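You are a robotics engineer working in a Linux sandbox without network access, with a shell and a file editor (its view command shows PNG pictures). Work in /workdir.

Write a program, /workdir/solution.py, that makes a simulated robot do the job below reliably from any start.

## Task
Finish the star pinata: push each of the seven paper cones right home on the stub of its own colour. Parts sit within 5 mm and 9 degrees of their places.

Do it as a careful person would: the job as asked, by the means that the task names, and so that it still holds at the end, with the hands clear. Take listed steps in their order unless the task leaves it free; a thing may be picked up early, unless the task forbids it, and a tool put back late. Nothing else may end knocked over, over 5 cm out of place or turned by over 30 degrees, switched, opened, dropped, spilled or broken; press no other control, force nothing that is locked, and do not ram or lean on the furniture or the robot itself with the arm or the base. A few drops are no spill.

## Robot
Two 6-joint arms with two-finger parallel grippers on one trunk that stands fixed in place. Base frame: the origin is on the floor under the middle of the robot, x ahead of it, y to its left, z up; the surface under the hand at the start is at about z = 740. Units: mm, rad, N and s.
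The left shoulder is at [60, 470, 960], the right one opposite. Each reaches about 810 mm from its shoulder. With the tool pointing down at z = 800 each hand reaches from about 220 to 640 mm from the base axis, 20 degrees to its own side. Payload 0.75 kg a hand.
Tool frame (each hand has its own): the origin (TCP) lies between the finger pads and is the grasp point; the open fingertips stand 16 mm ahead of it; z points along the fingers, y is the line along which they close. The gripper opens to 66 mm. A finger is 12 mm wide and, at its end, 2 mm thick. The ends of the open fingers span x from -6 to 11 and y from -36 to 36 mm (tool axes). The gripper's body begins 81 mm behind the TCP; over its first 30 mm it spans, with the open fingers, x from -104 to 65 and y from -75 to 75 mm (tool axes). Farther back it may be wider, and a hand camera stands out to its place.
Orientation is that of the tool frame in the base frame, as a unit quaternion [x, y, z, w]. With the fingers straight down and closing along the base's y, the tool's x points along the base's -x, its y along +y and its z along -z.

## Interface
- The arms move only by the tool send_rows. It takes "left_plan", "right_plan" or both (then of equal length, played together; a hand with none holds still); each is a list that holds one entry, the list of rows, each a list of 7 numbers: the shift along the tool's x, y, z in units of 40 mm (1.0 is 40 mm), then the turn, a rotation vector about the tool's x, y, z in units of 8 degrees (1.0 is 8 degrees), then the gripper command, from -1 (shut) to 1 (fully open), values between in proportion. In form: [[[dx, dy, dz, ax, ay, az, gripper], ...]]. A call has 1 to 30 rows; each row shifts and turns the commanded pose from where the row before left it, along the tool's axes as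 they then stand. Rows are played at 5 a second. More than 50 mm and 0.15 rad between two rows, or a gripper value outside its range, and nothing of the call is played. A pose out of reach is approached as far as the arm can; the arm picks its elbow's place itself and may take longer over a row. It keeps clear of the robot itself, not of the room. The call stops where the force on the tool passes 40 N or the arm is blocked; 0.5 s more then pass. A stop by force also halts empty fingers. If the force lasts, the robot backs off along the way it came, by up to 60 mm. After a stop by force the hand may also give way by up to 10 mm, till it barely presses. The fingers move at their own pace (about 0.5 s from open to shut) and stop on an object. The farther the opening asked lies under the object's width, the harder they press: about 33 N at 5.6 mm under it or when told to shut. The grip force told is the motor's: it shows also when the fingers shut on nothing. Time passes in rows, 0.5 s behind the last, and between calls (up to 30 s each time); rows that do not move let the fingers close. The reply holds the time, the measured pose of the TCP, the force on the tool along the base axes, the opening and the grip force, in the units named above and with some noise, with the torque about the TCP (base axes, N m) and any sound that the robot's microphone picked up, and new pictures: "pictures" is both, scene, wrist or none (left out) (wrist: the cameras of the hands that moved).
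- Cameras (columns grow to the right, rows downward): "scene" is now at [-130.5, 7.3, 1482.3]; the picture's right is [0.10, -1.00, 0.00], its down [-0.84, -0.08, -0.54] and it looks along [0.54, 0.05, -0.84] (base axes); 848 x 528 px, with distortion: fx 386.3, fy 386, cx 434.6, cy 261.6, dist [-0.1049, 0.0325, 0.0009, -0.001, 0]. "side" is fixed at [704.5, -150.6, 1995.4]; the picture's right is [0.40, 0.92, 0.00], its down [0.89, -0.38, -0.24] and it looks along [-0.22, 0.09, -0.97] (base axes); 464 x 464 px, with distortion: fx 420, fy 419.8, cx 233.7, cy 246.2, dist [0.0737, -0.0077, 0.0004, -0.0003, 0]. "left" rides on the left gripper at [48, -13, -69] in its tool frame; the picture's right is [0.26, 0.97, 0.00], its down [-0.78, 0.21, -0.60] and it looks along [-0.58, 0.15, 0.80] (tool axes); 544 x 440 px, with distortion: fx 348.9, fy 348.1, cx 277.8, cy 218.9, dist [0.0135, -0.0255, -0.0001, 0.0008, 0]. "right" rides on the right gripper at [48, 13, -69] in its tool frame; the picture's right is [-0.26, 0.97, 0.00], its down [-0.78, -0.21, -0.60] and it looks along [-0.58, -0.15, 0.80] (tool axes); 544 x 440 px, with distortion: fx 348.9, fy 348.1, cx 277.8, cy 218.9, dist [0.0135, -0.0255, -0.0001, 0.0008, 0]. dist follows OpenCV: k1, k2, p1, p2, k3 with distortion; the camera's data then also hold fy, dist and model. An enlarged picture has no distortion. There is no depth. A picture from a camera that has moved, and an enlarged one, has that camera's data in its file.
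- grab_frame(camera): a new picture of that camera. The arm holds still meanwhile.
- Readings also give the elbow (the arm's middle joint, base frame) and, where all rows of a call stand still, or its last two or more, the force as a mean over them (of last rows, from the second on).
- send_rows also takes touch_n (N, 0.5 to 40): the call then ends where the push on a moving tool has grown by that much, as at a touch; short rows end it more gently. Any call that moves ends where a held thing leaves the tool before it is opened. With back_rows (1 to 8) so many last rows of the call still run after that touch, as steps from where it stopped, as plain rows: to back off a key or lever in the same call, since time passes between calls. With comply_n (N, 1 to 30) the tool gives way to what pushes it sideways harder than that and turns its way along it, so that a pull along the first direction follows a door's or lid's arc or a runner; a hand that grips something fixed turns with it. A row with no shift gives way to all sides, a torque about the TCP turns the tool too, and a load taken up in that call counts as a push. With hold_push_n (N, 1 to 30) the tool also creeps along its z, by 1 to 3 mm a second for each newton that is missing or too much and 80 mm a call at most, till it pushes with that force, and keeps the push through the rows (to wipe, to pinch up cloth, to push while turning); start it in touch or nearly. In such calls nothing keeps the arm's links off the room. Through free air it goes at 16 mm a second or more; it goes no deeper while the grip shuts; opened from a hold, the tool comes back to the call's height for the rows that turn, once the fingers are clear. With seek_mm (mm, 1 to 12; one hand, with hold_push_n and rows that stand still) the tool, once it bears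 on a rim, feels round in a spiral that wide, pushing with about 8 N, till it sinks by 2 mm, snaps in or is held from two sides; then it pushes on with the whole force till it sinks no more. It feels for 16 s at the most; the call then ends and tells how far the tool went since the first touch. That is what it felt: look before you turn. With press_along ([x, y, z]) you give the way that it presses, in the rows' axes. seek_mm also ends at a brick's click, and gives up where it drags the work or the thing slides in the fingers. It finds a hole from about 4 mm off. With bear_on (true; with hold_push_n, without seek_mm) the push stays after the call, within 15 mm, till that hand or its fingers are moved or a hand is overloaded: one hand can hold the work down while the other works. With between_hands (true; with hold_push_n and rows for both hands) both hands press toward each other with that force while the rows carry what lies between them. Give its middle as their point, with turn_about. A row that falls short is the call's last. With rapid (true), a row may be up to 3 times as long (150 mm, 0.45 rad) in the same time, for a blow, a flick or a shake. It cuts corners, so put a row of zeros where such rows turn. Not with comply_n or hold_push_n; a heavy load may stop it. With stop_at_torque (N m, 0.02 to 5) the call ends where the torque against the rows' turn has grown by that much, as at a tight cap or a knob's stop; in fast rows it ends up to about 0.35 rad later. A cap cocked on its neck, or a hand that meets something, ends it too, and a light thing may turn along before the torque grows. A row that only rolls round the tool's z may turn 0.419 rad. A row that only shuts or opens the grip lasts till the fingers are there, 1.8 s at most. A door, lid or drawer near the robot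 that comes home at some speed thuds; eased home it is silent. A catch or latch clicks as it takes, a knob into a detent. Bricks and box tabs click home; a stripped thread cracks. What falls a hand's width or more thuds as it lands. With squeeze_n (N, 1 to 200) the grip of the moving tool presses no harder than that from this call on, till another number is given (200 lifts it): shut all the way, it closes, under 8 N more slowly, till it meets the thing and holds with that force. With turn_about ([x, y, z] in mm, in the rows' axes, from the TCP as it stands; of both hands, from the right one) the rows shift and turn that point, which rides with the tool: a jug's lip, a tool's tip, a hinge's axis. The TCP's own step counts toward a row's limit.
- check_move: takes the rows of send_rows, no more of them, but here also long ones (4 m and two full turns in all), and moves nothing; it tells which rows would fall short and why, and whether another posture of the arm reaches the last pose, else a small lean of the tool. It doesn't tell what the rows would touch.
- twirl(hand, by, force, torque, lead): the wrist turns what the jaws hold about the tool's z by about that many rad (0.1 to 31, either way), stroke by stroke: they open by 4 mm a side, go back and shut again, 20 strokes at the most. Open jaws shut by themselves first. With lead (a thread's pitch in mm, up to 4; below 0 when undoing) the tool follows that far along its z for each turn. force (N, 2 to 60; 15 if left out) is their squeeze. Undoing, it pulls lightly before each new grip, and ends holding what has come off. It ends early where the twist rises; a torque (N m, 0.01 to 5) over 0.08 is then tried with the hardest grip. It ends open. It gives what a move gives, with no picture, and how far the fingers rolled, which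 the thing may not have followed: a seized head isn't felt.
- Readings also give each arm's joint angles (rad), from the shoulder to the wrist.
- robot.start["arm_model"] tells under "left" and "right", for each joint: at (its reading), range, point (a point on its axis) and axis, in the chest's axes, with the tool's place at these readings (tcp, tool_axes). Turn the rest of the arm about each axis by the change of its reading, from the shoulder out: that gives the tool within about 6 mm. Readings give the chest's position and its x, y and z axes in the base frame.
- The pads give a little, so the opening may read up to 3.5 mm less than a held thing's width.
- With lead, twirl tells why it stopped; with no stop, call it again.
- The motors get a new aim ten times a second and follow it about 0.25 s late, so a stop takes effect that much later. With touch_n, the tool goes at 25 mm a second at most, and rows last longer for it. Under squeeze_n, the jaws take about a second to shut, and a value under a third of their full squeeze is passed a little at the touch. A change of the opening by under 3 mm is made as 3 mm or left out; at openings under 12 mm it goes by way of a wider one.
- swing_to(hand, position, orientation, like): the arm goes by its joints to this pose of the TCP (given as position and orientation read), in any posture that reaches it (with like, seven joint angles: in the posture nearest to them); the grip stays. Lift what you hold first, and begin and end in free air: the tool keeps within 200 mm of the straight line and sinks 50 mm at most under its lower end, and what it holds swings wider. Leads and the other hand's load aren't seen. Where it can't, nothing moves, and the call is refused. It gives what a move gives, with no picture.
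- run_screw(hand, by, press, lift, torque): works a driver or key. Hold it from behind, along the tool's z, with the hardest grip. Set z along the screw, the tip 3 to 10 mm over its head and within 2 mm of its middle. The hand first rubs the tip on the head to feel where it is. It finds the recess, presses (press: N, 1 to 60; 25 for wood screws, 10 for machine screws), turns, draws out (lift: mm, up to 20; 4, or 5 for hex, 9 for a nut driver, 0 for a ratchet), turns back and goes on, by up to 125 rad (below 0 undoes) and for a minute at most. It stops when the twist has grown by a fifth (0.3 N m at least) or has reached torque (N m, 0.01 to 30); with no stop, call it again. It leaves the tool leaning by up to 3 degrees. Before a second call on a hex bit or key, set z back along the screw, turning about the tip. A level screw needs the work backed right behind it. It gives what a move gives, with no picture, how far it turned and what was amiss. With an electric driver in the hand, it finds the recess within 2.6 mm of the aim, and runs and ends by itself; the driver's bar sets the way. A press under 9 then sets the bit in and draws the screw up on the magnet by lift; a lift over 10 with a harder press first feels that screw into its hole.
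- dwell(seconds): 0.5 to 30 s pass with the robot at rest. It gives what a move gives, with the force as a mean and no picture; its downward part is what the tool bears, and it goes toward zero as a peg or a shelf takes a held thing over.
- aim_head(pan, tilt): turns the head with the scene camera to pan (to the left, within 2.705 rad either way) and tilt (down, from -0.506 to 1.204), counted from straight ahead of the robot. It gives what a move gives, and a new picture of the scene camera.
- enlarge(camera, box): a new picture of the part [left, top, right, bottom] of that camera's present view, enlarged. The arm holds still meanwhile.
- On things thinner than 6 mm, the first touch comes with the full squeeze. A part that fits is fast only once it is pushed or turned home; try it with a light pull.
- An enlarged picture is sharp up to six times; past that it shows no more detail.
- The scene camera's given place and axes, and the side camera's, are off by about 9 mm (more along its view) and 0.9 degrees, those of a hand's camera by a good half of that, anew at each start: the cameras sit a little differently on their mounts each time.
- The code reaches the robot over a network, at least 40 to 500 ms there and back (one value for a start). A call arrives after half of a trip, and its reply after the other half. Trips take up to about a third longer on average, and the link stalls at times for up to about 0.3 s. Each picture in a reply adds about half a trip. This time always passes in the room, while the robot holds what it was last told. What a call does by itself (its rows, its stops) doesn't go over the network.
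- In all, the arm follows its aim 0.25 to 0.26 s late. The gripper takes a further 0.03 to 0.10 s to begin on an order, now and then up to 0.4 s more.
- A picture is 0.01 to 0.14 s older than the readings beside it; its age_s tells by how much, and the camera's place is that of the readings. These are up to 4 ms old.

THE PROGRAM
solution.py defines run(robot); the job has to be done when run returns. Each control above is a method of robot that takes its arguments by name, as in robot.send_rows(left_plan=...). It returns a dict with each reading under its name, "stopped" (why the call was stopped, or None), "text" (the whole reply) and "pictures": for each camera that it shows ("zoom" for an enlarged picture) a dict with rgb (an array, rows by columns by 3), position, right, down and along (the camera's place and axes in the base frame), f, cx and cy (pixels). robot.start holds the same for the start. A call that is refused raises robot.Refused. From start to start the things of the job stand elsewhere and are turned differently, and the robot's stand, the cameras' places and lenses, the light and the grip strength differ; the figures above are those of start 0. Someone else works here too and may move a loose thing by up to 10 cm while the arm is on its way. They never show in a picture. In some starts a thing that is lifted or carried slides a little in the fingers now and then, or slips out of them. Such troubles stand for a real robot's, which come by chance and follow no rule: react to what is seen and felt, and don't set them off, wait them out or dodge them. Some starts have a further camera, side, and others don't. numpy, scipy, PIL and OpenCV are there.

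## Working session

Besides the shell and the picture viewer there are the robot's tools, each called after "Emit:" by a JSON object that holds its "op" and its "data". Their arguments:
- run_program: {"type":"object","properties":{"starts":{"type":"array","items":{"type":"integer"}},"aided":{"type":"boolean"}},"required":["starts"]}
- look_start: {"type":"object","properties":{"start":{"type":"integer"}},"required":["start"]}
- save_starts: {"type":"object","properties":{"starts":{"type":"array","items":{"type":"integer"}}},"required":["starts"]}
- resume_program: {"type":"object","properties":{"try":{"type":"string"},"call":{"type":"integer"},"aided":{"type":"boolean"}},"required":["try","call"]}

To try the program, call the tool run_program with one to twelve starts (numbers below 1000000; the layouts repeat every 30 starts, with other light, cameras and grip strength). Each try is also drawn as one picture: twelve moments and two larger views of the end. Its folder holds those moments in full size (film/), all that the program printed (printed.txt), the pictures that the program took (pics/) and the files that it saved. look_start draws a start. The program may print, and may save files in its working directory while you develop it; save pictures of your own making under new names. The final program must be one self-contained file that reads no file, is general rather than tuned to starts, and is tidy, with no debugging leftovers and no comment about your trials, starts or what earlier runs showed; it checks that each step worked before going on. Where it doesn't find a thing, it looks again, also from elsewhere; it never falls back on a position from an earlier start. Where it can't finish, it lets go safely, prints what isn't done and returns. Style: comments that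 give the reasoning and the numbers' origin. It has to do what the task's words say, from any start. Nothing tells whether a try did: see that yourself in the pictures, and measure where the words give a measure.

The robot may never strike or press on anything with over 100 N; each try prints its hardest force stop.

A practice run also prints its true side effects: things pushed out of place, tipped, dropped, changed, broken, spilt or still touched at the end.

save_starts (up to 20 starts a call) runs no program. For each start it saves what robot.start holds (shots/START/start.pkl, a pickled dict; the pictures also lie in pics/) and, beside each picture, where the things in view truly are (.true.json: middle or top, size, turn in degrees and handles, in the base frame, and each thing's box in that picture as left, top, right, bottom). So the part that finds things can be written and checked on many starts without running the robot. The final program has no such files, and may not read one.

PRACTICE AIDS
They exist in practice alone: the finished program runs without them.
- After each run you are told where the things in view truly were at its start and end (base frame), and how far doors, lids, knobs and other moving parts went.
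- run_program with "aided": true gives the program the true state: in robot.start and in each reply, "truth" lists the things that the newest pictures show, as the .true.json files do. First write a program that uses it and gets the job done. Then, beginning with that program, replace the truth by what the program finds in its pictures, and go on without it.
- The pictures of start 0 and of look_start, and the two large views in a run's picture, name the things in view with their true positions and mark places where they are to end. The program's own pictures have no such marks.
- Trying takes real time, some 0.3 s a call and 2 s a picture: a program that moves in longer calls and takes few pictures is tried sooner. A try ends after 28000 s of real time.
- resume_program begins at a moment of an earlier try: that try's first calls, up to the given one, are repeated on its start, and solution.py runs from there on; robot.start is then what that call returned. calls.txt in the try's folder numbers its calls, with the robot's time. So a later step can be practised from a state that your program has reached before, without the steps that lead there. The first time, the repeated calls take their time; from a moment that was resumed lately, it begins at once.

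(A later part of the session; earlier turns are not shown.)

```bash
cd /workdir && cat src/p1_base.py src/p2_see.py
```

```text
"""Finish the star pinata: push seven paper cones home on the stubs of their colours.

The job goes in steps, and before each one the head camera surveys the table with the arms out
of its way. A step is one of these: a hand takes a cone by its collar and slides it on its stub;
it pushes a cone again that is not home; or, where no stub that is still bare can be reached, it
takes the ball by its top stub and moves and turns it. So the top cone comes last.

The joint readings are off by a centimetre and some degrees, so every grasp and every push is
aimed by the hand's own camera, with outline models of the ball and the cones.

Units are mm, N and rad. A pose is a 4 x 4 matrix; most helpers also take stacks of poses.
"""
from collections import namedtuple
from copy import copy
from functools import cache
from itertools import product

import cv2
import numpy as np
from scipy.ndimage import map_coordinates
from scipy.optimize import least_squares
from scipy.spatial import ConvexHull
from scipy.spatial.distance import cdist
from scipy.spatial.transform import Rotation

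DEG = np.pi / 180
UP = np.array([0.0, 0.0, 1.0])

# ------------------------------------------------------------------------------------------------
# The things. Their sizes were measured on enlarged pictures. Places along a stub count from the
# ball's middle, places along a cone from its mouth.
# ------------------------------------------------------------------------------------------------
TABLE = 740.0
BALL_Z = TABLE + 118.5
BALL_RADIUS = 63.0
RING = ["orange", "blue", "purple", "pink", "yellow", "green"]   # anticlockwise, seen from above
TOP = "red"
ORDER = ["yellow", "green", "orange", "pink", "purple", "blue", TOP]   # as on the leaflet
STUB_RISE = 22 * DEG
STUB_TIP = 100.6
SEAT = 68.6                  # the rosette's face, where the mouth of a cone that is home rests
LYING_DIP = 8 * DEG          # a lying cone rests on its collar and its tip

# For each paper: the hues (degrees) over which its likeness rises and falls again, and the
# saturations over which it rises. Red, orange and yellow have long slopes, since in the shade they
# come close to the table's brown (hue 14 to 26, saturation 0.4 to 0.75).
PAPERS = {"red": (-12, -4, 7, 14, 0.4, 0.7), "orange": (10, 17, 28, 36, 0.55, 0.85),
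          "yellow": (21, 36, 55, 70, 0.45, 0.75), "green": (70, 90, 140, 155, 0.25, 0.45),
          "blue": (203, 212, 238, 250, 0.25, 0.5), "purple": (248, 260, 305, 320, 0.25, 0.45),
          "pink": (314, 326, 350, 360, 0.3, 0.55), "gold": (20, 36, 52, 62, 0.35, 0.55),
          "gold on yellow": (10, 20, 32, 52, 0.3, 0.5)}

# Outlines of the round parts. "sides": (place, radius, place, radius, samples, roughness) of a
# wall. "rims": (place, radius, slope of the face before, of the face after, roughness).
# "marks": (place, radius, way out of the band) of the gold band's borders.
STUB_OUTLINE = {
    "sides": [(72.0, 16.4, 95.5, 16.4, 12, 0.1), (95.5, 16.4, STUB_TIP, 13.5, 2, 0.2)],
    "rims": [(STUB_TIP, 13.5, 30, 90, 0.2), (95.5, 16.4, 0, 30, 0.2)]}
ROSETTE_OUTLINE = {"rims": [(SEAT, 26.6, 0, 90, 1.0), (62.2, 26.6, -90, 0, 1.2)]}
CONE_OUTLINE = {
    "sides": [(32.0, 20.0, 98.0, 4.47, 24, 0.1), (2.0, 23.1, 18.0, 23.0, 7, 0.4)],
    "marks": [(20.0, 22.4, -1), (28.0, 21.55, 1)]}
MOUTH_OUTLINE = {"rims": [(0.0, 22.6, -90, 0, 0.3)]}
STUB_PROFILE = [(SEAT, 16.4), (95.5, 16.4), (STUB_TIP, 13.5)]
ROSETTE_PROFILE = [(62.2, 27.5), (SEAT, 27.5)]
CONE_PROFILE = [(0.0, 23.0), (20.0, 23.0), (28.0, 21.5), (104.0, 3.0)]
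TASSEL_PROFILE = [(104.0, 3.0), (119.0, 10.0)]
BALL_PROFILE = [(-64.0, 17.0), (-47.0, 47.0), (-17.0, 64.0), (17.0, 64.0), (47.0, 47.0), (64.0, 17.0)]


class Trouble(Exception):
    """A step did not work out; the hands are made safe and the job is looked at anew."""


# ------------------------------------------------------------------------------------------------
# Poses
# ------------------------------------------------------------------------------------------------
def unit(v):
    v = np.asarray(v, float)
    return v / np.linalg.norm(v, axis=-1, keepdims=True)


def wrap(angle):
    return (angle + np.pi) % (2 * np.pi) - np.pi


def pose(rotation=np.eye(3), place=(0.0, 0.0, 0.0)):
    rotation, place = np.asarray(rotation, float), np.asarray(place, float)
    out = np.zeros(np.broadcast_shapes(rotation.shape[:-2], place.shape[:-1]) + (4, 4))
    out[..., :3, :3], out[..., :3, 3], out[..., 3, 3] = rotation, place, 1
    return out


def about(axis, angle):
    """The rotation(s) about the x, y or z axis (0, 1, 2)."""
    angle = np.asarray(angle, float)
    out = np.zeros(angle.shape + (3, 3))
    i, j = (axis + 1) % 3, (axis + 2) % 3
    out[..., axis, axis] = 1
    out[..., i, i] = out[..., j, j] = np.cos(angle)
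    out[..., j, i], out[..., i, j] = np.sin(angle), -np.sin(angle)
    return out


def turn(vector):
    return Rotation.from_rotvec(vector).as_matrix()


def turn_vector(rotation):
    return Rotation.from_matrix(rotation).as_rotvec()


def inv(t):
    return np.linalg.inv(t)


def along(distance):
    """A shift along a frame's own z."""
    return pose(place=np.multiply.outer(distance, UP))


def shifted(t, shift):
    return pose(t[..., :3, :3], t[..., :3, 3] + shift)


def carry(t, points):
    return points @ np.swapaxes(t[..., :3, :3], -1, -2) + t[..., None, :3, 3]


def twist(start, end):
    """Shift and turn, along the outer axes, that lead from one pose to another."""
    spin = turn_vector(end[..., :3, :3] @ np.swapaxes(start[..., :3, :3], -1, -2))
    return np.concatenate([end[..., :3, 3] - start[..., :3, 3], spin], -1)


def twisted(t, step):
    return pose(turn(step[..., 3:]) @ t[..., :3, :3], t[..., :3, 3] + step[..., :3])


def distance(a, b):
    return float(np.linalg.norm(a[:3, 3] - b[:3, 3]))


def angle_between(a, b):
    return float(np.arccos(np.clip(a @ b, -1, 1)))


def with_y_toward(t, y):
    """The same axis of a round thing, with its frame spun so that y points the given way."""
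    z = t[:3, 2]
    x = unit(np.cross(y, z))
    return pose(np.stack([x, np.cross(z, x), z], 1), t[:3, 3])


def ball_pose(x, y, yaw):
    x, y = np.broadcast_arrays(x, y)
    return pose(about(2, yaw), np.stack([x, y, np.full(x.shape, BALL_Z)], -1))


def yaw_of(t):
    return float(np.arctan2(t[1, 0], t[0, 0]))


@cache
def stub_frame(colour):
    """A stub in the ball's frame: z runs out along it, and a side stub's x points downward."""
    if colour == TOP:
        return pose()
    return pose(about(2, RING.index(colour) * 60 * DEG) @ about(1, 90 * DEG - STUB_RISE))


# ------------------------------------------------------------------------------------------------
# Seeing
# ------------------------------------------------------------------------------------------------
def likeness(rgb, colour):
    """How much each pixel looks like a paper, from 0 to 1."""
    hsv = cv2.cvtColor(np.ascontiguousarray(rgb, np.float32) / 255, cv2.COLOR_RGB2HSV)
    hues, saturations = PAPERS[colour][:4], PAPERS[colour][4:]
    return (np.interp(hsv[..., 0], hues, [0, 1, 1, 0], period=360)
            * np.interp(hsv[..., 1], saturations, [0, 1]) * np.interp(hsv[..., 2], [0.06, 0.12], [0, 1]))


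def given_camera(picture):
    axes = np.stack([picture["right"], picture["down"], picture["along"]], 1)
    return pose(Rotation.from_matrix(axes).as_matrix(), picture["position"])


def on_round(place, radius, angles):
    place, radius, angles = np.broadcast_arrays(place, radius, angles)
    return np.stack([radius * np.cos(angles), radius * np.sin(angles), place], -1)


class View:
    """A picture together with the pose that its camera is believed to have."""

    def __init__(self, picture, camera):
        self.rgb = picture["rgb"].astype(np.float32)
        self.size = np.array(self.rgb.shape[1::-1])
        self.camera = camera
        self.eye = camera[:3, 3]
        self.focal = np.array([picture["f"], picture.get("fy", picture["f"])], float)
        self.middle = np.array([picture["cx"], picture["cy"]], float)
        self.dist = np.asarray(picture.get("dist", np.zeros(5)), float)
        self._papers = {}

    def within(self, frame):
        """The same view, with all places counted in another frame."""
        view = copy(self)
        view.camera = inv(frame) @ self.camera
        view.eye = view.camera[:3, 3]
        return view

    def paper(self, colour):
        if colour not in self._papers:
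            self._papers[colour] = likeness(self.rgb, colour)
        return self._papers[colour]

    def depth(self, points):
        return (points - self.eye) @ self.camera[:3, 2]

    def scale(self, points):
        """Pixels per mm at these points."""
        return self.focal[0] / np.maximum(self.depth(points), 10)

    def project(self, points):
        local = (points - self.eye) @ self.camera[:3, :3]
        # The lens formula folds back far outside the picture, hence the clip.
        flat = np.clip(local[..., :2] / np.maximum(local[..., 2:], 10), -1.6, 1.6)
        x, y = flat[..., 0], flat[..., 1]
        k1, k2, p1, p2 = self.dist[:4]
        r2 = x * x + y * y
        gain = 1 + k1 * r2 + k2 * r2 * r2
        bent = np.stack([x * gain + 2 * p1 * x * y + p2 * (r2 + 2 * x * x),
                         y * gain + 2 * p2 * x * y + p1 * (r2 + 2 * y * y)], -1)
        return bent * self.focal + self.middle

    def on_level(self, pixels, height):
        """Where the rays through these pixels meet a level plane."""
        flat = (np.asarray(pixels, float).reshape(-1, 1, 2) - self.middle) / self.focal
        flat = cv2.undistortPoints(flat, np.eye(3), self.dist)[:, 0]
        rays = np.c_[flat, np.ones(len(flat))] @ self.camera[:3, :3].T
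        return self.eye + rays * ((height - self.eye[2]) / np.minimum(rays[:, 2], -0.02))[:, None]

    def inside(self, pixels, border=0):
        return ((pixels >= border) & (pixels <= self.size - 1 - border)).all(-1)

    def lookup(self, image, pixels):
        """An image's values at these pixels, 0 outside of it."""
        at = np.clip(np.round(pixels).astype(int), 0, self.size - 1)
        return image[at[..., 1], at[..., 0]] * self.inside(pixels)

    def cover(self, solids, margin=0.0):
        """The pixels covered by some convex solids, each grown by a margin (mm)."""
        mask = np.zeros(self.rgb.shape[:2], np.uint8)
        for points in solids:
            if self.depth(points).max() > 10:
                hull = cv2.convexHull(np.round(self.project(points)).astype(np.int32))
                cv2.fillConvexPoly(mask, hull, 1)
                if margin:
                    cv2.polylines(mask, [hull], True, 1, int(2 * margin * self.scale(points).min()) + 1)
        return mask


def round_solid(frame, profile):
    return carry(frame, np.vstack([on_round(s, r, np.arange(20) * np.pi / 10) for s, r in profile]))


def cone_solids(*cones):
    return [round_solid(cone, profile) for cone in cones for profile in (CONE_PROFILE, TASSEL_PROFILE)]


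def ball_solids(ball):
    return [round_solid(ball, BALL_PROFILE)] + [
        round_solid(ball @ stub_frame(colour), profile)
        for colour in ORDER for profile in (STUB_PROFILE, ROSETTE_PROFILE)]


def ball_shape(covered=()):
    """The ball's outline as (frame, colour, outline); stubs under a cone are left out."""
    shape = [(stub_frame(c), c, ROSETTE_OUTLINE) for c in ORDER]
    return shape + [(stub_frame(c), c, STUB_OUTLINE) for c in ORDER if c not in covered]


def cone_shape(colour, on_stub=False):
    """A cone's outline. Its mouth does not show against a stub of the same paper."""
    return [(pose(), colour, CONE_OUTLINE)] + ([] if on_stub else [(pose(), colour, MOUTH_OUTLINE)])


def outline_points(outline, colour, eye):
    """The outline of a round part as seen from an eye, all in the part's frame.

    Yields points, their tangents, the ways out of the paper, the paper and its roughness.
    """
    for s0, r0, s1, r1, count, rough in outline.get("sides", ()):
        # A wall's edge lies where the line of sight grazes it.
        graze = (r0 - (r0 - r1) / (s1 - s0) * (eye[2] - s0)) / max(np.hypot(*eye[:2]), 1e-6)
        if abs(graze) < 0.95:
            angles = np.arctan2(eye[1], eye[0]) + np.repeat([-1, 1], count) * np.arccos(graze)
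            share = np.tile((np.arange(count) + 0.5) / count, 2)[:, None]
            low, high = on_round(s0, r0, angles), on_round(s1, r1, angles)
            yield low + share * (high - low), high - low, on_round(0, 1, angles), colour, rough
    angles = np.arange(53) * 2 * np.pi / 53
    tangents = on_round(0, 1, angles + np.pi / 2)
    for s, r, before, after, rough in outline.get("rims", ()):
        # A rim is part of the outline where just one of its two faces is turned to the eye.
        points = on_round(s, r, angles)
        faces = [on_round(np.sin(a * DEG), np.cos(a * DEG), angles) for a in (before, after)]
        seen = (faces[0] * (eye - points)).sum(1) * (faces[1] * (eye - points)).sum(1) < 0
        yield points[seen], tangents[seen], (faces[0] + faces[1])[seen], colour, rough
    gold = "gold on yellow" if colour == "yellow" else "gold"
    for s, r, way in outline.get("marks", ()):
        points = on_round(s, r, angles)
        seen = (on_round(0, 1, angles) * unit(eye - points)).sum(1) > 0.3
        yield points[seen], tangents[seen], np.tile(way * UP, (seen.sum(), 1)), gold, 0.1


def find_edges(view, pixels, normals, colour, reach):
    """How far along each normal a paper ends (px), and whether such an end was found."""
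    steps = np.arange(-reach - 12, reach + 7.0)
    lines = pixels[:, None] + normals[:, None] * steps[:, None]
    sideways = normals[:, None, ::-1] * [-1.5, 1.5]
    strips = sum(cv2.remap(view.rgb, (lines + k * sideways).astype(np.float32), None,
                           cv2.INTER_LINEAR, borderMode=cv2.BORDER_REPLICATE) for k in (-1, 0, 1)) / 3
    # The hue tells which edge is meant: paper for five pixels, then none for five.
    total = np.pad(np.cumsum(likeness(strips, colour), 1), ((0, 0), (1, 0)))
    i = np.arange(12, 2 * reach + 13)
    deep, inner, outer = ((total[:, i + k + 5] - total[:, i + k]) / 5 for k in (-11, -5, 1))
    score = np.minimum(inner - outer, 0.4) + 0.2 * (inner - outer)
    # Shade and sheen wash out the hue near an edge, so a sharp step not far from paper counts too.
    tone = np.sqrt(strips)
    step = np.linalg.norm(tone[:, i + 1] + tone[:, i + 2] - tone[:, i - 1] - tone[:, i - 2], axis=2)
    score += np.tanh(step / 4) * np.interp(np.maximum(deep, inner), [0, 0.5], [0.1, 0.7]) * (1 - 0.7 * outer)
    best = np.argmax(score - 0.12 * np.abs(steps[i]) / reach, 1)
    rows = np.arange(len(best))
    found = score[rows, best] > 0.16
    # The edge itself lies where the colours of both sides mix half and half, whatever the blur.
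    offset = steps[i[best]]
    for _ in range(2):
        at = np.clip(np.round(offset - steps[0]).astype(int), 10, len(steps) - 5)
        window = strips[rows[:, None], at[:, None] + np.arange(-4, 5)]
        outer = window[:, -2:].mean(1, keepdims=True)
        contrast = window[:, :2].mean(1, keepdims=True) - outer
        power = (contrast ** 2).sum(2) + 1e-6
        mix = np.clip(((window[:, 2:7] - outer) * contrast).sum(2) / power, -0.1, 1.1)
        offset = steps[at] - 2.5 + mix.sum(1)
    found &= (power[:, 0] > 8 ** 2) & view.inside(pixels + normals * offset[:, None], 4)
    return offset, found


def match_outline(view, shape, body, reach, hidden, ball):
    """Pairs a body's outline with the picture's edges.

    Gives the points, their normals in the picture, the offsets to the edges, which of these were
    found, and how far off each may fairly be (px). Points under the mask `hidden` or behind the
    ball are left out.
    """
    groups = {}
    for frame, colour, outline in shape:
        frame = body @ frame
        eye = carry(inv(frame), view.eye[None])[0]
        for points, tangents, outward, paper, rough in outline_points(outline, colour, eye):
            groups.setdefault(paper, []).append(np.c_[
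                carry(frame, points), tangents @ frame[:3, :3].T, outward @ frame[:3, :3].T,
                np.full(len(points), rough)])
    out = [np.zeros((0, 8))]
    for paper, group in groups.items():
        group = np.vstack(group)
        pixels = view.project(group[:, :3])
        keep = view.inside(pixels, 5) & (view.depth(group[:, :3]) > 20)
        if hidden is not None:
            keep &= view.lookup(hidden, pixels) == 0
        if ball is not None:
            sight, to_ball = unit(view.eye - group[:, :3]), ball[:3, 3] - group[:, :3]
            keep &= (((sight * to_ball).sum(1) < 0)
                     | (np.linalg.norm(np.cross(sight, to_ball), axis=1) > BALL_RADIUS))
        if not keep.any():
            continue
        points, tangents, outward, rough = np.split(group[keep], [3, 6, 9], 1)
        pixels = pixels[keep]
        normals = unit((view.project(points + 0.01 * tangents) - pixels)[:, ::-1] * [-1, 1] + 1e-12)
        flip = ((view.project(points + 0.01 * outward) - pixels) * normals).sum(1) < 0
        normals[flip] *= -1
        offset, found = find_edges(view, pixels, normals, paper, reach)
        out.append(np.c_[points, normals, offset, found, np.hypot(0.6, rough[:, 0] * view.scale(points))])
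    out = np.vstack(out)
    return out[:, :3], out[:, 3:5], out[:, 5], out[:, 6] > 0, out[:, 7]


def fit_outline(view, shape, guess, doubt, search, hidden=None, ball=None, start=None):
    """Moves a body until its outline lies on the picture's edges.

    `doubt` is how far the guess may be off (x, y, z in mm, three turns in degrees), `search` how
    far to look for edges at first (mm). `ball` is what may stand in front; "self" if the body is
    the ball. Gives the pose and the share of the outline that fits.
    """
    body = guess if start is None else start
    doubt = np.asarray(doubt, float) * [1, 1, 1, DEG, DEG, DEG]
    reach = float(np.clip(search * view.scale(body[:3, 3]), 4, 60))
    reaches = [int(reach)] + [int(r) for r in reach * 0.65 ** np.arange(8) if r > 4] + [4, 3]
    share = 0.0
    for reach in reaches:
        points, normals, offset, found, noise = match_outline(
            view, shape, body, reach, hidden, body if isinstance(ball, str) else ball)
        if found.sum() < 10:
            return body, 0.0
        count = len(found)
        points, normals, offset, noise = points[found], normals[found], offset[found], noise[found]
        moves = np.concatenate([np.broadcast_to(np.eye(3)[:, None], (3,) + points.shape),
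                                np.cross(np.eye(3)[:, None], points - body[:3, 3]) / 100])
        slopes = ((view.project(points + 0.01 * moves) - view.project(points)) * normals).sum(2).T
        slopes *= [100, 100, 100, 1e4, 1e4, 1e4]
        step, slack = np.zeros(6), np.hypot(noise, (reach - 3) / 4)
        for _ in range(6):
            # Cauchy weights; neighbouring samples err alike, so each counts as a quarter.
            miss = offset - slopes @ step
            weights = 0.25 / (slack ** 2 + miss ** 2 / 2)
            step = np.linalg.solve((slopes.T * weights) @ slopes + np.diag(doubt ** -2),
                                   (slopes.T * weights) @ offset + twist(body, guess) / doubt ** 2)
        body = twisted(body, step)
        share = (np.abs(offset - slopes @ step) < 2.5 * noise).sum() / max(count, 30)
    return body, float(share)


def search_ball(view):
    """The place and turn on the table at which the seven colours fit the picture best."""
    x, y = np.mgrid[200:850:8.0, -650:650:8.0].reshape(2, -1)
    yaws = np.arange(0, 360, 7.5) * DEG
    score = 0
    for colour in ORDER:
        image = cv2.GaussianBlur(view.paper(colour), (0, 0), 6 * view.focal[0] / np.linalg.norm(
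            view.eye - view.on_level([view.middle], BALL_Z)[0]).clip(200, 900))
        stubs = about(2, yaws) @ stub_frame(colour)[:3, 2] * 84
        points = np.c_[x, y, np.full(len(x), BALL_Z)][:, None] + stubs
        score = score + view.lookup(image, view.project(points))
    place, yaw = np.unravel_index(np.argmax(score), score.shape)
    return ball_pose(x[place], y[place], yaws[yaw]), float(score.max())


def upright(cone):
    return cone[2, 2] > 0.7


def resting_cone(place, heading=None):
    """A cone on the table with its mouth at this place: upright, or lying with this heading."""
    if heading is None:
        return pose(place=[*place[:2], TABLE])
    return pose(about(2, heading) @ about(1, 90 * DEG + LYING_DIP), [*place[:2], TABLE + 22.5])


def search_cone(view, colour, hidden):
    """Resting cones that explain patches of their colour, as (overlap, pose), the best first."""
    free = 1 - hidden
    # The closing bridges the gold band.
    scale = view.scale(view.on_level(view.size * [[0.5, 0.25], [0.5, 0.75]], TABLE)).max()
    bridge = int(5 * scale) * 2 + 3
    mask = cv2.morphologyEx(free * (view.paper(colour) > 0.65), cv2.MORPH_CLOSE, np.ones((bridge, bridge)))
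    _, labels, stats, middles = cv2.connectedComponentsWithStats(mask)
    areas, places = stats[:, cv2.CC_STAT_AREA], view.on_level(middles, TABLE + 30)
    # A cone's silhouette covers 1600 to 3200 square mm; a part of it may be hidden.
    size = areas / view.scale(places) ** 2
    likely = (size > 250) & (size < 7000) & (np.abs(places[:, :2] - [550, 0]) < [400, 800]).all(1)
    found = []
    for label in [k for k in np.argsort(np.abs(np.log(size / 2500))) if k and likely[k]][:4]:
        patch = (labels == label).astype(np.uint8)
        options = []
        for heading in [None, *np.arange(0, 360, 15) * DEG]:
            cone = resting_cone([0, 0], heading)
            middle = (cone @ along(36))[:3, 3]           # of the silhouette, roughly
            aim = view.on_level([middles[label]], middle[2])[0]
            for _ in range(3):
                cone = shifted(cone, aim - middle)
                model = view.cover(cone_solids(cone)) & free
                x, y, width, height = cv2.boundingRect(model)
                rows, columns = np.nonzero(model[y:y + height, x:x + width])
                if not len(rows):
                    break
                middle = view.on_level([[x + columns.mean(), y + rows.mean()]], middle[2])[0]
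            both = cv2.countNonZero(patch & model)
            options.append((both / (areas[label] + len(rows) - both), cone))
        found += [options[0], max(options[1:], key=lambda option: option[0])]
    return sorted((option for option in found if option[0] > 0.3), key=lambda option: -option[0])


def find_cone(view, colour, hidden):
    """The cone of this colour on the table, or None.

    An upright cone has much the same silhouette as one that lies pointing away; the outline with
    the gold band tells them apart.
    """
    fits = [fit_outline(view, cone_shape(colour), guess, [15, 15, 6, 1.5, 1.5, 12], 10, hidden)
            for _, guess in search_cone(view, colour, hidden)[:4]]
    cone, share = max(fits, key=lambda fit: fit[1] + 0.05 * upright(fit[0]), default=(None, 0))
    if share < 0.45:
        return None
    rest = resting_cone(cone[:3, 3], None if upright(cone) else np.arctan2(cone[1, 2], cone[0, 2]))
    # The line of sight is surer than the distance along it.
    return shifted(rest, view.on_level([view.project(cone[:3, 3])], rest[2, 3])[0] - rest[:3, 3])


def find_seated(view, ball, colour, hidden):
    """Whether a cone may be on its stub, and its pose in the stub's frame if that can be told."""
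    view = view.within(ball @ stub_frame(colour))
    beyond = np.outer(np.arange(STUB_TIP + 12, SEAT + 98, 4), UP)
    # A cone hangs down a little on a side stub, and by more if it is only part way on.
    pixels = view.project(beyond + np.outer([0, 6, 14], [1, 0, 0])[:, None])
    if view.lookup(np.maximum(view.paper(colour), hidden), pixels).mean(1).max() < 0.3:
        return False, None
    if angle_between(unit(view.eye - SEAT * UP), UP) < 22 * DEG:
        return True, None           # seen end on, a bare stub looks much like a cone
    cone, share = max((fit_outline(view, cone_shape(colour, True), along(SEAT), [1, 1, 12, 4, 4, 1], 7,
                                   hidden, pose(), along(SEAT + gap)) for gap in (0, 12, 24)),
                      key=lambda fit: fit[1])
    return True, with_y_toward(cone, [0, 1, 0]) if share > 0.55 else None


def search_leaflet(view, hidden):
    """The leaflet as a box (pose, half sizes), or None; it is 420 wide, 265 high and leans back."""
    hsv = cv2.cvtColor(view.rgb / 255, cv2.COLOR_RGB2HSV)
    white = ((hsv[..., 1] < 0.25) & (hsv[..., 2] > 0.42)).astype(np.uint8)
    white = cv2.morphologyEx(white * (1 - hidden), cv2.MORPH_CLOSE, np.ones((5, 5)))
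    contours, _ = cv2.findContours(white, cv2.RETR_EXTERNAL, cv2.CHAIN_APPROX_SIMPLE)
    for contour in sorted(contours, key=cv2.contourArea, reverse=True)[:4]:
        corners = view.on_level(cv2.approxPolyDP(cv2.convexHull(contour), 3, True), TABLE)
        edges = [(a, b) for a, b in zip(corners, np.roll(corners, 1, 0))
                 if 250 < abs(a[1] - b[1]) < 520 and abs(a[0] - b[0]) < 200]
        if not edges:
            continue
        a, b = min(edges, key=lambda edge: edge[0][0] + edge[1][0])
        middle = (a + b) / 2
        if 400 < middle[0] < 1100 and abs(middle[1]) < 750:
            back = np.arctan((a[0] - b[0]) / (b[1] - a[1]))
            front = pose(about(2, back) @ about(1, 20 * DEG), middle)
            half = np.array([90, max(210, 420 - np.linalg.norm(a - b) / 2), 145])
            return front @ pose(place=[half[0], 0, half[2]]), half
    return None


OPEN = 66.0
# The outline of an open finger in the tool's frame (the other one is its mirror image).
FINGER = np.array([[16.4, 46.8, -20.0], [8.8, 32.2, 16.0], [-1.6, 32.5, 14.5], [-8.5, 33.0, -20.0]])


def finger_solids(hand, gap):
    roots = FINGER[[0, 3]] + 0.8 * (FINGER[[0, 3]] - FINGER[[1, 2]])
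    finger = np.vstack([FINGER, roots]) + [0, (gap - OPEN) / 2, 0]
    return [carry(hand, finger * [1, side, 1]) for side in (-1, 1)]


def search_camera_shift(pictures, mount):
    """How far a hand camera sits from its given place, told by where its dark fingers show."""
    points, tangents = [], []
    for side in (-1, 1):
        corners = FINGER * [1, side, 1]
        for a, b, count in zip(corners, corners[1:], (10, 4, 10)):
            points += [a + (b - a) * (k + 1) / (count + 1) for k in range(count)]
            tangents += [side * (a - b)] * count
    points, tangents = np.array(points), np.array(tangents)
    view = View(pictures[0], mount)
    brightness = np.mean([np.log(p["rgb"].max(2) + 10.0) for p in pictures], 0)
    shift = np.zeros(3)
    # The mount is off by about 3 mm across the view and 6 mm along it: search 4 times as far.
    for span, count, blur in ((13.0, 19, 3.0), (1.5, 11, 1.0)):
        grid = np.linspace(-span, span, count)
        shifts = shift + np.stack(np.meshgrid(grid, grid, 2 * grid), -1).reshape(-1, 3) @ mount[:3, :3].T
        pixels = view.project(points - shifts[:, None])
        normals = unit(view.project(points + 0.001 * tangents - shifts[:, None]) - pixels)
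        normals = normals[..., ::-1] * [1, -1] * (blur + 0.7)
        image = cv2.GaussianBlur(brightness, (0, 0), blur)
        outer, inner = (map_coordinates(image, (pixels + k * normals).T[::-1], order=1, mode="nearest")
                        for k in (1, -1))
        shift = shifts[np.argmax(np.tanh((outer - inner) / 0.6).mean(0))]
    return shift
```

```bash
cd /workdir && cat src/p3_arm.py
```

```text
# ------------------------------------------------------------------------------------------------
# The arms. Lengths and joint ranges are those of the robot's arm model; at zero readings an arm
# points straight up, and its joints turn about z, y, y, z, y, z.
# ------------------------------------------------------------------------------------------------
UPPER_ARM = np.array([59.6, 0.0, 300.0])
FOREARM = 300.0
HAND = 199.7
CRANK = np.arctan2(UPPER_ARM[0], UPPER_ARM[2])
LOWEST = np.array([-3.054, -1.815, 0.035, -3.054, -1.833, -3.054])
HIGHEST = np.array([3.054, 1.222, 3.107, 3.054, 2.199, 3.054])
FRICTION = np.array([0.12, 0.55, 0.33, 0.15, 0.2, 0.2]) * DEG   # the least that each joint trails by

# How far the joints' zeros, and an arm's base as the scene camera sees it, may fairly be off.
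ERROR_SCALE = np.r_[np.full(6, 2 * DEG), np.full(3, 8.0), np.full(3, 0.7 * DEG)]
SIGHTING_NOISE = np.array([2, 2, 2, 0.7 * DEG, 0.7 * DEG, DEG])


def links(joints):
    """The elbow, the wrist and the tool's pose, counted from the shoulder."""
    q = np.moveaxis(joints, -1, 0)
    upper = about(2, q[0]) @ about(1, q[1])
    fore = upper @ about(1, q[2])
    tool = fore @ about(2, q[3]) @ about(1, q[4]) @ about(2, q[5])
    elbow = upper @ UPPER_ARM
    wrist = elbow + fore[..., 2] * FOREARM
    return elbow, wrist, pose(tool, wrist + tool[..., 2] * HAND)


def postures(tool):
    """Both sets of joints that reach a pose; out of reach, the elbow comes out straight."""
    x, y, z = np.moveaxis(tool[..., :3, 3] - HAND * tool[..., :3, 2], -1, 0)
    upper = np.linalg.norm(UPPER_ARM)
    bend = np.arccos(np.clip((x * x + y * y + z * z - upper ** 2 - FOREARM ** 2)
                             / (2 * upper * FOREARM), -1, 1))
    waist = np.arctan2(y, x)
    shoulder = (np.arctan2(np.hypot(x, y), z) - CRANK
                - np.arctan2(FOREARM * np.sin(bend), upper + FOREARM * np.cos(bend)))
    elbow = bend + CRANK
    r = np.swapaxes(about(2, waist) @ about(1, shoulder + elbow), -1, -2) @ tool[..., :3, :3]
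    roll, spin = np.arctan2(r[..., 1, 2], r[..., 0, 2]), np.arctan2(r[..., 2, 1], -r[..., 2, 0])
    pitch = np.arccos(np.clip(r[..., 2, 2], -1, 1))
    return np.stack([np.stack([waist, shoulder, elbow, roll, pitch, spin], -1),
                     np.stack([waist, shoulder, elbow, wrap(roll + np.pi), -pitch, wrap(spin + np.pi)], -1)])


def nearest(options, joints):
    return options[np.argmin(np.abs(options - joints).sum(-1))]


def between(start, end, count):
    """Even steps from one pose to another, without the first and with the last."""
    return twisted(start, np.outer(np.arange(1, count + 1) / count, twist(start, end)))


def past_straight_wrist(corners):
    """The same way, with corners added where the wrist bends over to its other side.

    Rows are poses, and those of a straight wrist do not tell how the forearm is rolled. So the two
    rolling joints keep still while the wrist is within 0.3 rad of straight.
    """
    way = [corners[0]]
    for start, end in zip(corners, corners[1:]):
        if start[4] * end[4] < 0:
            shares = np.clip((abs(start[4]) + np.array([-0.3, 0, 0.3])) / abs(end[4] - start[4]), 0, 1)
            before, middle, after = start + shares[:, None] * (end - start)
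            before[3::2] = after[3::2] = middle[3::2]
            way += [before, after]
        way.append(end)
    return way


def eased_steps(start, end):
    """Rows' worth of joints from one set to another, slower at both ends so that nothing is jolted."""
    if np.allclose(start, end):
        return []
    shares = np.linspace(0, 1, 200)
    tools = links(start + shares[:, None] * (end - start))[2]
    steps = twist(tools[:-1], tools[1:])
    # A row may move by 50 mm and 0.15 rad; 32 and 0.12 leave room for the bias.
    turns = np.maximum(np.linalg.norm(steps[:, 3:], axis=1), np.abs(end - start).max() / len(steps))
    rows = np.maximum(np.linalg.norm(steps[:, :3], axis=1) / 32, turns / 0.12)
    done = np.cumsum(rows) - rows
    rows /= np.clip((np.minimum(done, rows.sum() - done) + 0.7) / 2.5, 0, 1)
    done = np.r_[0, np.cumsum(rows)]
    marks = np.linspace(0, done[-1], int(done[-1]) + 2)[1:]
    return list(start + np.interp(marks, done, shares)[:, None] * (end - start))


class Link:
    """The line to the robot; it keeps the latest reply."""

    def __init__(self, robot):
        self.robot = robot
        self.reply = robot.start

    def call(self, control, **arguments):
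        try:
            reply = getattr(self.robot, control)(**arguments)
        except self.robot.Refused as refusal:
            raise Trouble(f"{control} was refused: {refusal}") from None
        self.reply = {**self.reply, **reply}
        return reply

    def picture(self, camera):
        return self.call("grab_frame", camera=camera)["pictures"][camera]


class Arm:
    """One arm. "Joints" are readings; a "hand" is the pose that the tool is believed to have."""

    def __init__(self, link, name):
        self.link, self.name = link, name
        self.side = 1 if name == "left" else -1
        # The left arm counts its three rolling joints the other way round.
        self.signs = np.where([1, 0, 0, 1, 0, 1], -self.side, 1)
        start = link.robot.start
        place = np.add(start["chest position"], start["arm_model"][name]["point"][1])
        self.shoulder = pose(place=place)
        self.mount = inv(self.reading) @ given_camera(start["pictures"][name])
        self.errors = np.zeros(12)
        self.sightings, self.borne_out = [], 0
        self.rest = nearest(self.postures(pose(about(1, np.pi), [360, 560 * self.side, 1100])), [0, 0, 1.5, 0, 1.5, 0])
        self.opening = OPEN
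        self.held = None                 # a held cone's pose in the tool's frame
        self.way_out = None              # where to go first, in a straight line, from among things
        self.resume()

    def resume(self):
        """Goes on from where the arm stands, as after a stop."""
        self.aim, self.aligned = self.reading, False
        self.goal = self.joints
        self.bias = np.zeros(6)
        self.slack = np.zeros(6)

    def read(self, what):
        return self.link.reply[f"{self.name}_{what}"]

    @property
    def reading(self):
        return pose(Rotation.from_quat(self.read("orientation")).as_matrix(), self.read("position"))

    @property
    def joints(self):
        told = np.delete(self.read("joint angles"), 2) * self.signs
        if abs(told[4]) < 0.1:
            return told
        return nearest(postures(inv(self.shoulder) @ self.reading), told)

    def frames(self, joints, errors=None):
        """The elbow, the wrist and the hand in the room."""
        errors = self.errors if errors is None else errors
        base = twisted(self.shoulder, errors[6:])
        elbow, wrist, tool = links(joints + errors[:6])
        return elbow @ base[:3, :3].T + base[:3, 3], wrist @ base[:3, :3].T + base[:3, 3], base @ tool

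    @property
    def hand(self):
        return self.frames(self.joints)[2]

    def postures(self, hands):
        return postures(inv(twisted(self.shoulder, self.errors[6:])) @ hands) - self.errors[:6]

    def look(self):
        self.play([self.goal], pictures="wrist")
        return View(self.link.reply["pictures"][self.name], self.hand @ self.mount)

    def learn(self, seen, known):
        """Notes where the ball shows and where it is known to be; gives the first as it now seems."""
        offset = inv(self.hand) @ seen
        self.sightings.append((self.joints, offset, known))
        self.refit()
        return self.hand @ offset

    def review(self, stayed):
        """Keeps the latest sightings only if a survey has found the ball still in its place."""
        if not stayed and self.borne_out < len(self.sightings):
            del self.sightings[self.borne_out:]
            self.refit()
        self.borne_out = len(self.sightings)

    def refit(self):
        """Fits the arm's errors so that the ball shows to its camera where it is known to be."""
        if not self.sightings:
            self.errors = np.zeros(12)
            return
        joints, offsets, places = (np.array(column) for column in zip(*self.sightings))

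        def misses(scaled):
            miss = twist(places, self.frames(joints, scaled * ERROR_SCALE)[2] @ offsets) / SIGHTING_NOISE
            # A sighting that fits badly as a whole loses its weight.
            miss /= (1 + (miss ** 2).sum(1, keepdims=True) / 25) ** 0.25
            return np.r_[miss.ravel(), scaled]
        self.errors = least_squares(misses, self.errors / ERROR_SCALE).x * ERROR_SCALE

    def take_up(self, step):
        """A joint that turns back stays put until its aim has crossed the friction: lead by that."""
        self.slack = np.clip(self.slack + 3 * step, -FRICTION, FRICTION)
        return self.slack

    def play(self, path, **options):
        """Plays a row for each set of joints."""
        aims = [self.aim]
        for joints, step in zip(path, np.diff([self.goal, *path], axis=0)):
            aim = self.shoulder @ links(joints + self.take_up(step) + self.bias)[2]
            # A new bias can make a step longer than a row may be.
            size = np.linalg.norm(twist(aims[-1], aim).reshape(2, 3), axis=1) / [48, 0.145]
            aims += list(between(aims[-1], aim, int(size.max()) + 1))
        steps = inv(aims[:-1]) @ aims[1:]
        rows = np.c_[steps[:, :3, 3] / 40, turn_vector(steps[:, :3, :3]) / (8 * DEG),
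                     np.full(len(steps), 2 * self.opening / OPEN - 1)]
        for first in range(0, len(rows), 30):
            self.move("send_rows", **{f"{self.name}_plan": [rows[first:first + 30].tolist()]}, **options)
        self.aim, self.goal = aims[-1], path[-1]

    def move(self, control, **arguments):
        stopped = self.link.call(control, **arguments)["stopped"]
        if stopped:
            self.resume()
            raise Trouble(f"the {self.name} arm was stopped: {stopped}")

    def align(self):
        """Rows are steps from the robot's aim, which it does not tell; naming a pose sets that aim."""
        aim = self.shoulder @ links(self.goal + self.bias)[2]
        self.move("swing_to", hand=self.name, position=aim[:3, 3].tolist(),
                  orientation=Rotation.from_matrix(aim[:3, :3]).as_quat().tolist(),
                  like=np.insert(self.goal * self.signs, 2, 0).tolist())
        self.aim, self.aligned = aim, True

    def follow(self, corners):
        """Goes through these sets of joints."""
        path = [step for start, end in zip([self.goal, *corners], corners) for step in eased_steps(start, end)]
        self.play(path or [self.goal])
        if np.abs(self.joints - self.goal).max() > 0.3:
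            self.resume()
            raise Trouble(f"the {self.name} arm has not come to the posture that was planned")

    def line(self, hands, stride=10.0):
        """Goes through these poses on straight lines, at `stride` mm a row at most."""
        path, joints = [], self.goal
        for start, end in zip([self.frames(joints)[2]] + list(hands), hands):
            step = twist(start, end)
            count = int(max(np.linalg.norm(step[:3]), 160 * np.linalg.norm(step[3:])) / stride) + 1
            for hand in between(start, end, count):
                joints = nearest(self.postures(hand), joints)
                path.append(joints)
        self.play(path)

    def correct(self, wanted):
        """The soft joints come to rest short of where they are wanted; aiming farther makes that up."""
        miss = wanted - self.joints
        self.take_up(miss)
        self.bias = np.clip(self.bias + 0.7 * miss, -5 * DEG, 5 * DEG)

    def settle(self, hand, within, stride=10.0):
        """Goes straight to a pose and corrects until it is within so many mm."""
        self.line([hand], stride)
        place, spent = self.hand, 0.0
        for _ in range(6):
            miss = distance(self.hand, hand)
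            if miss < within:
                break
            # Friction holds a joint for a few mm of its aim. What holds for 25 is in the way.
            if distance(self.hand, place) > 0.3 * miss:
                place, spent = self.hand, 0.0
            if spent > 25:
                self.resume()
                raise Trouble(f"something is in the {self.name} arm's way")
            spent += 0.7 * miss
            self.correct(self.goal)
            self.line([hand])

    def creep(self, hand, way, give):
        """Goes to a pose in steps of 4 mm, each steered back to the line along the given way.

        Stops where the hand is held back by more than `give` mm, and tells whether it was.
        """
        start = self.frames(self.goal)[2]
        for aim in between(start, hand, int(distance(start, hand) / 4) + 1):
            self.line([aim], 3)
            lag = (aim - self.hand)[:3, 3] @ way
            if lag > give:
                return True
            level = shifted(hand, ((self.hand - hand)[:3, 3] @ way) * way)
            self.correct(nearest(self.postures(level), self.goal))
        return False

    def grip(self, opening, **options):
        """Sets the fingers and waits for them; gives the gap that they reach."""
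        self.opening = opening
        self.play([self.goal] * 4, **options)
        return self.read("finger_gap")
```

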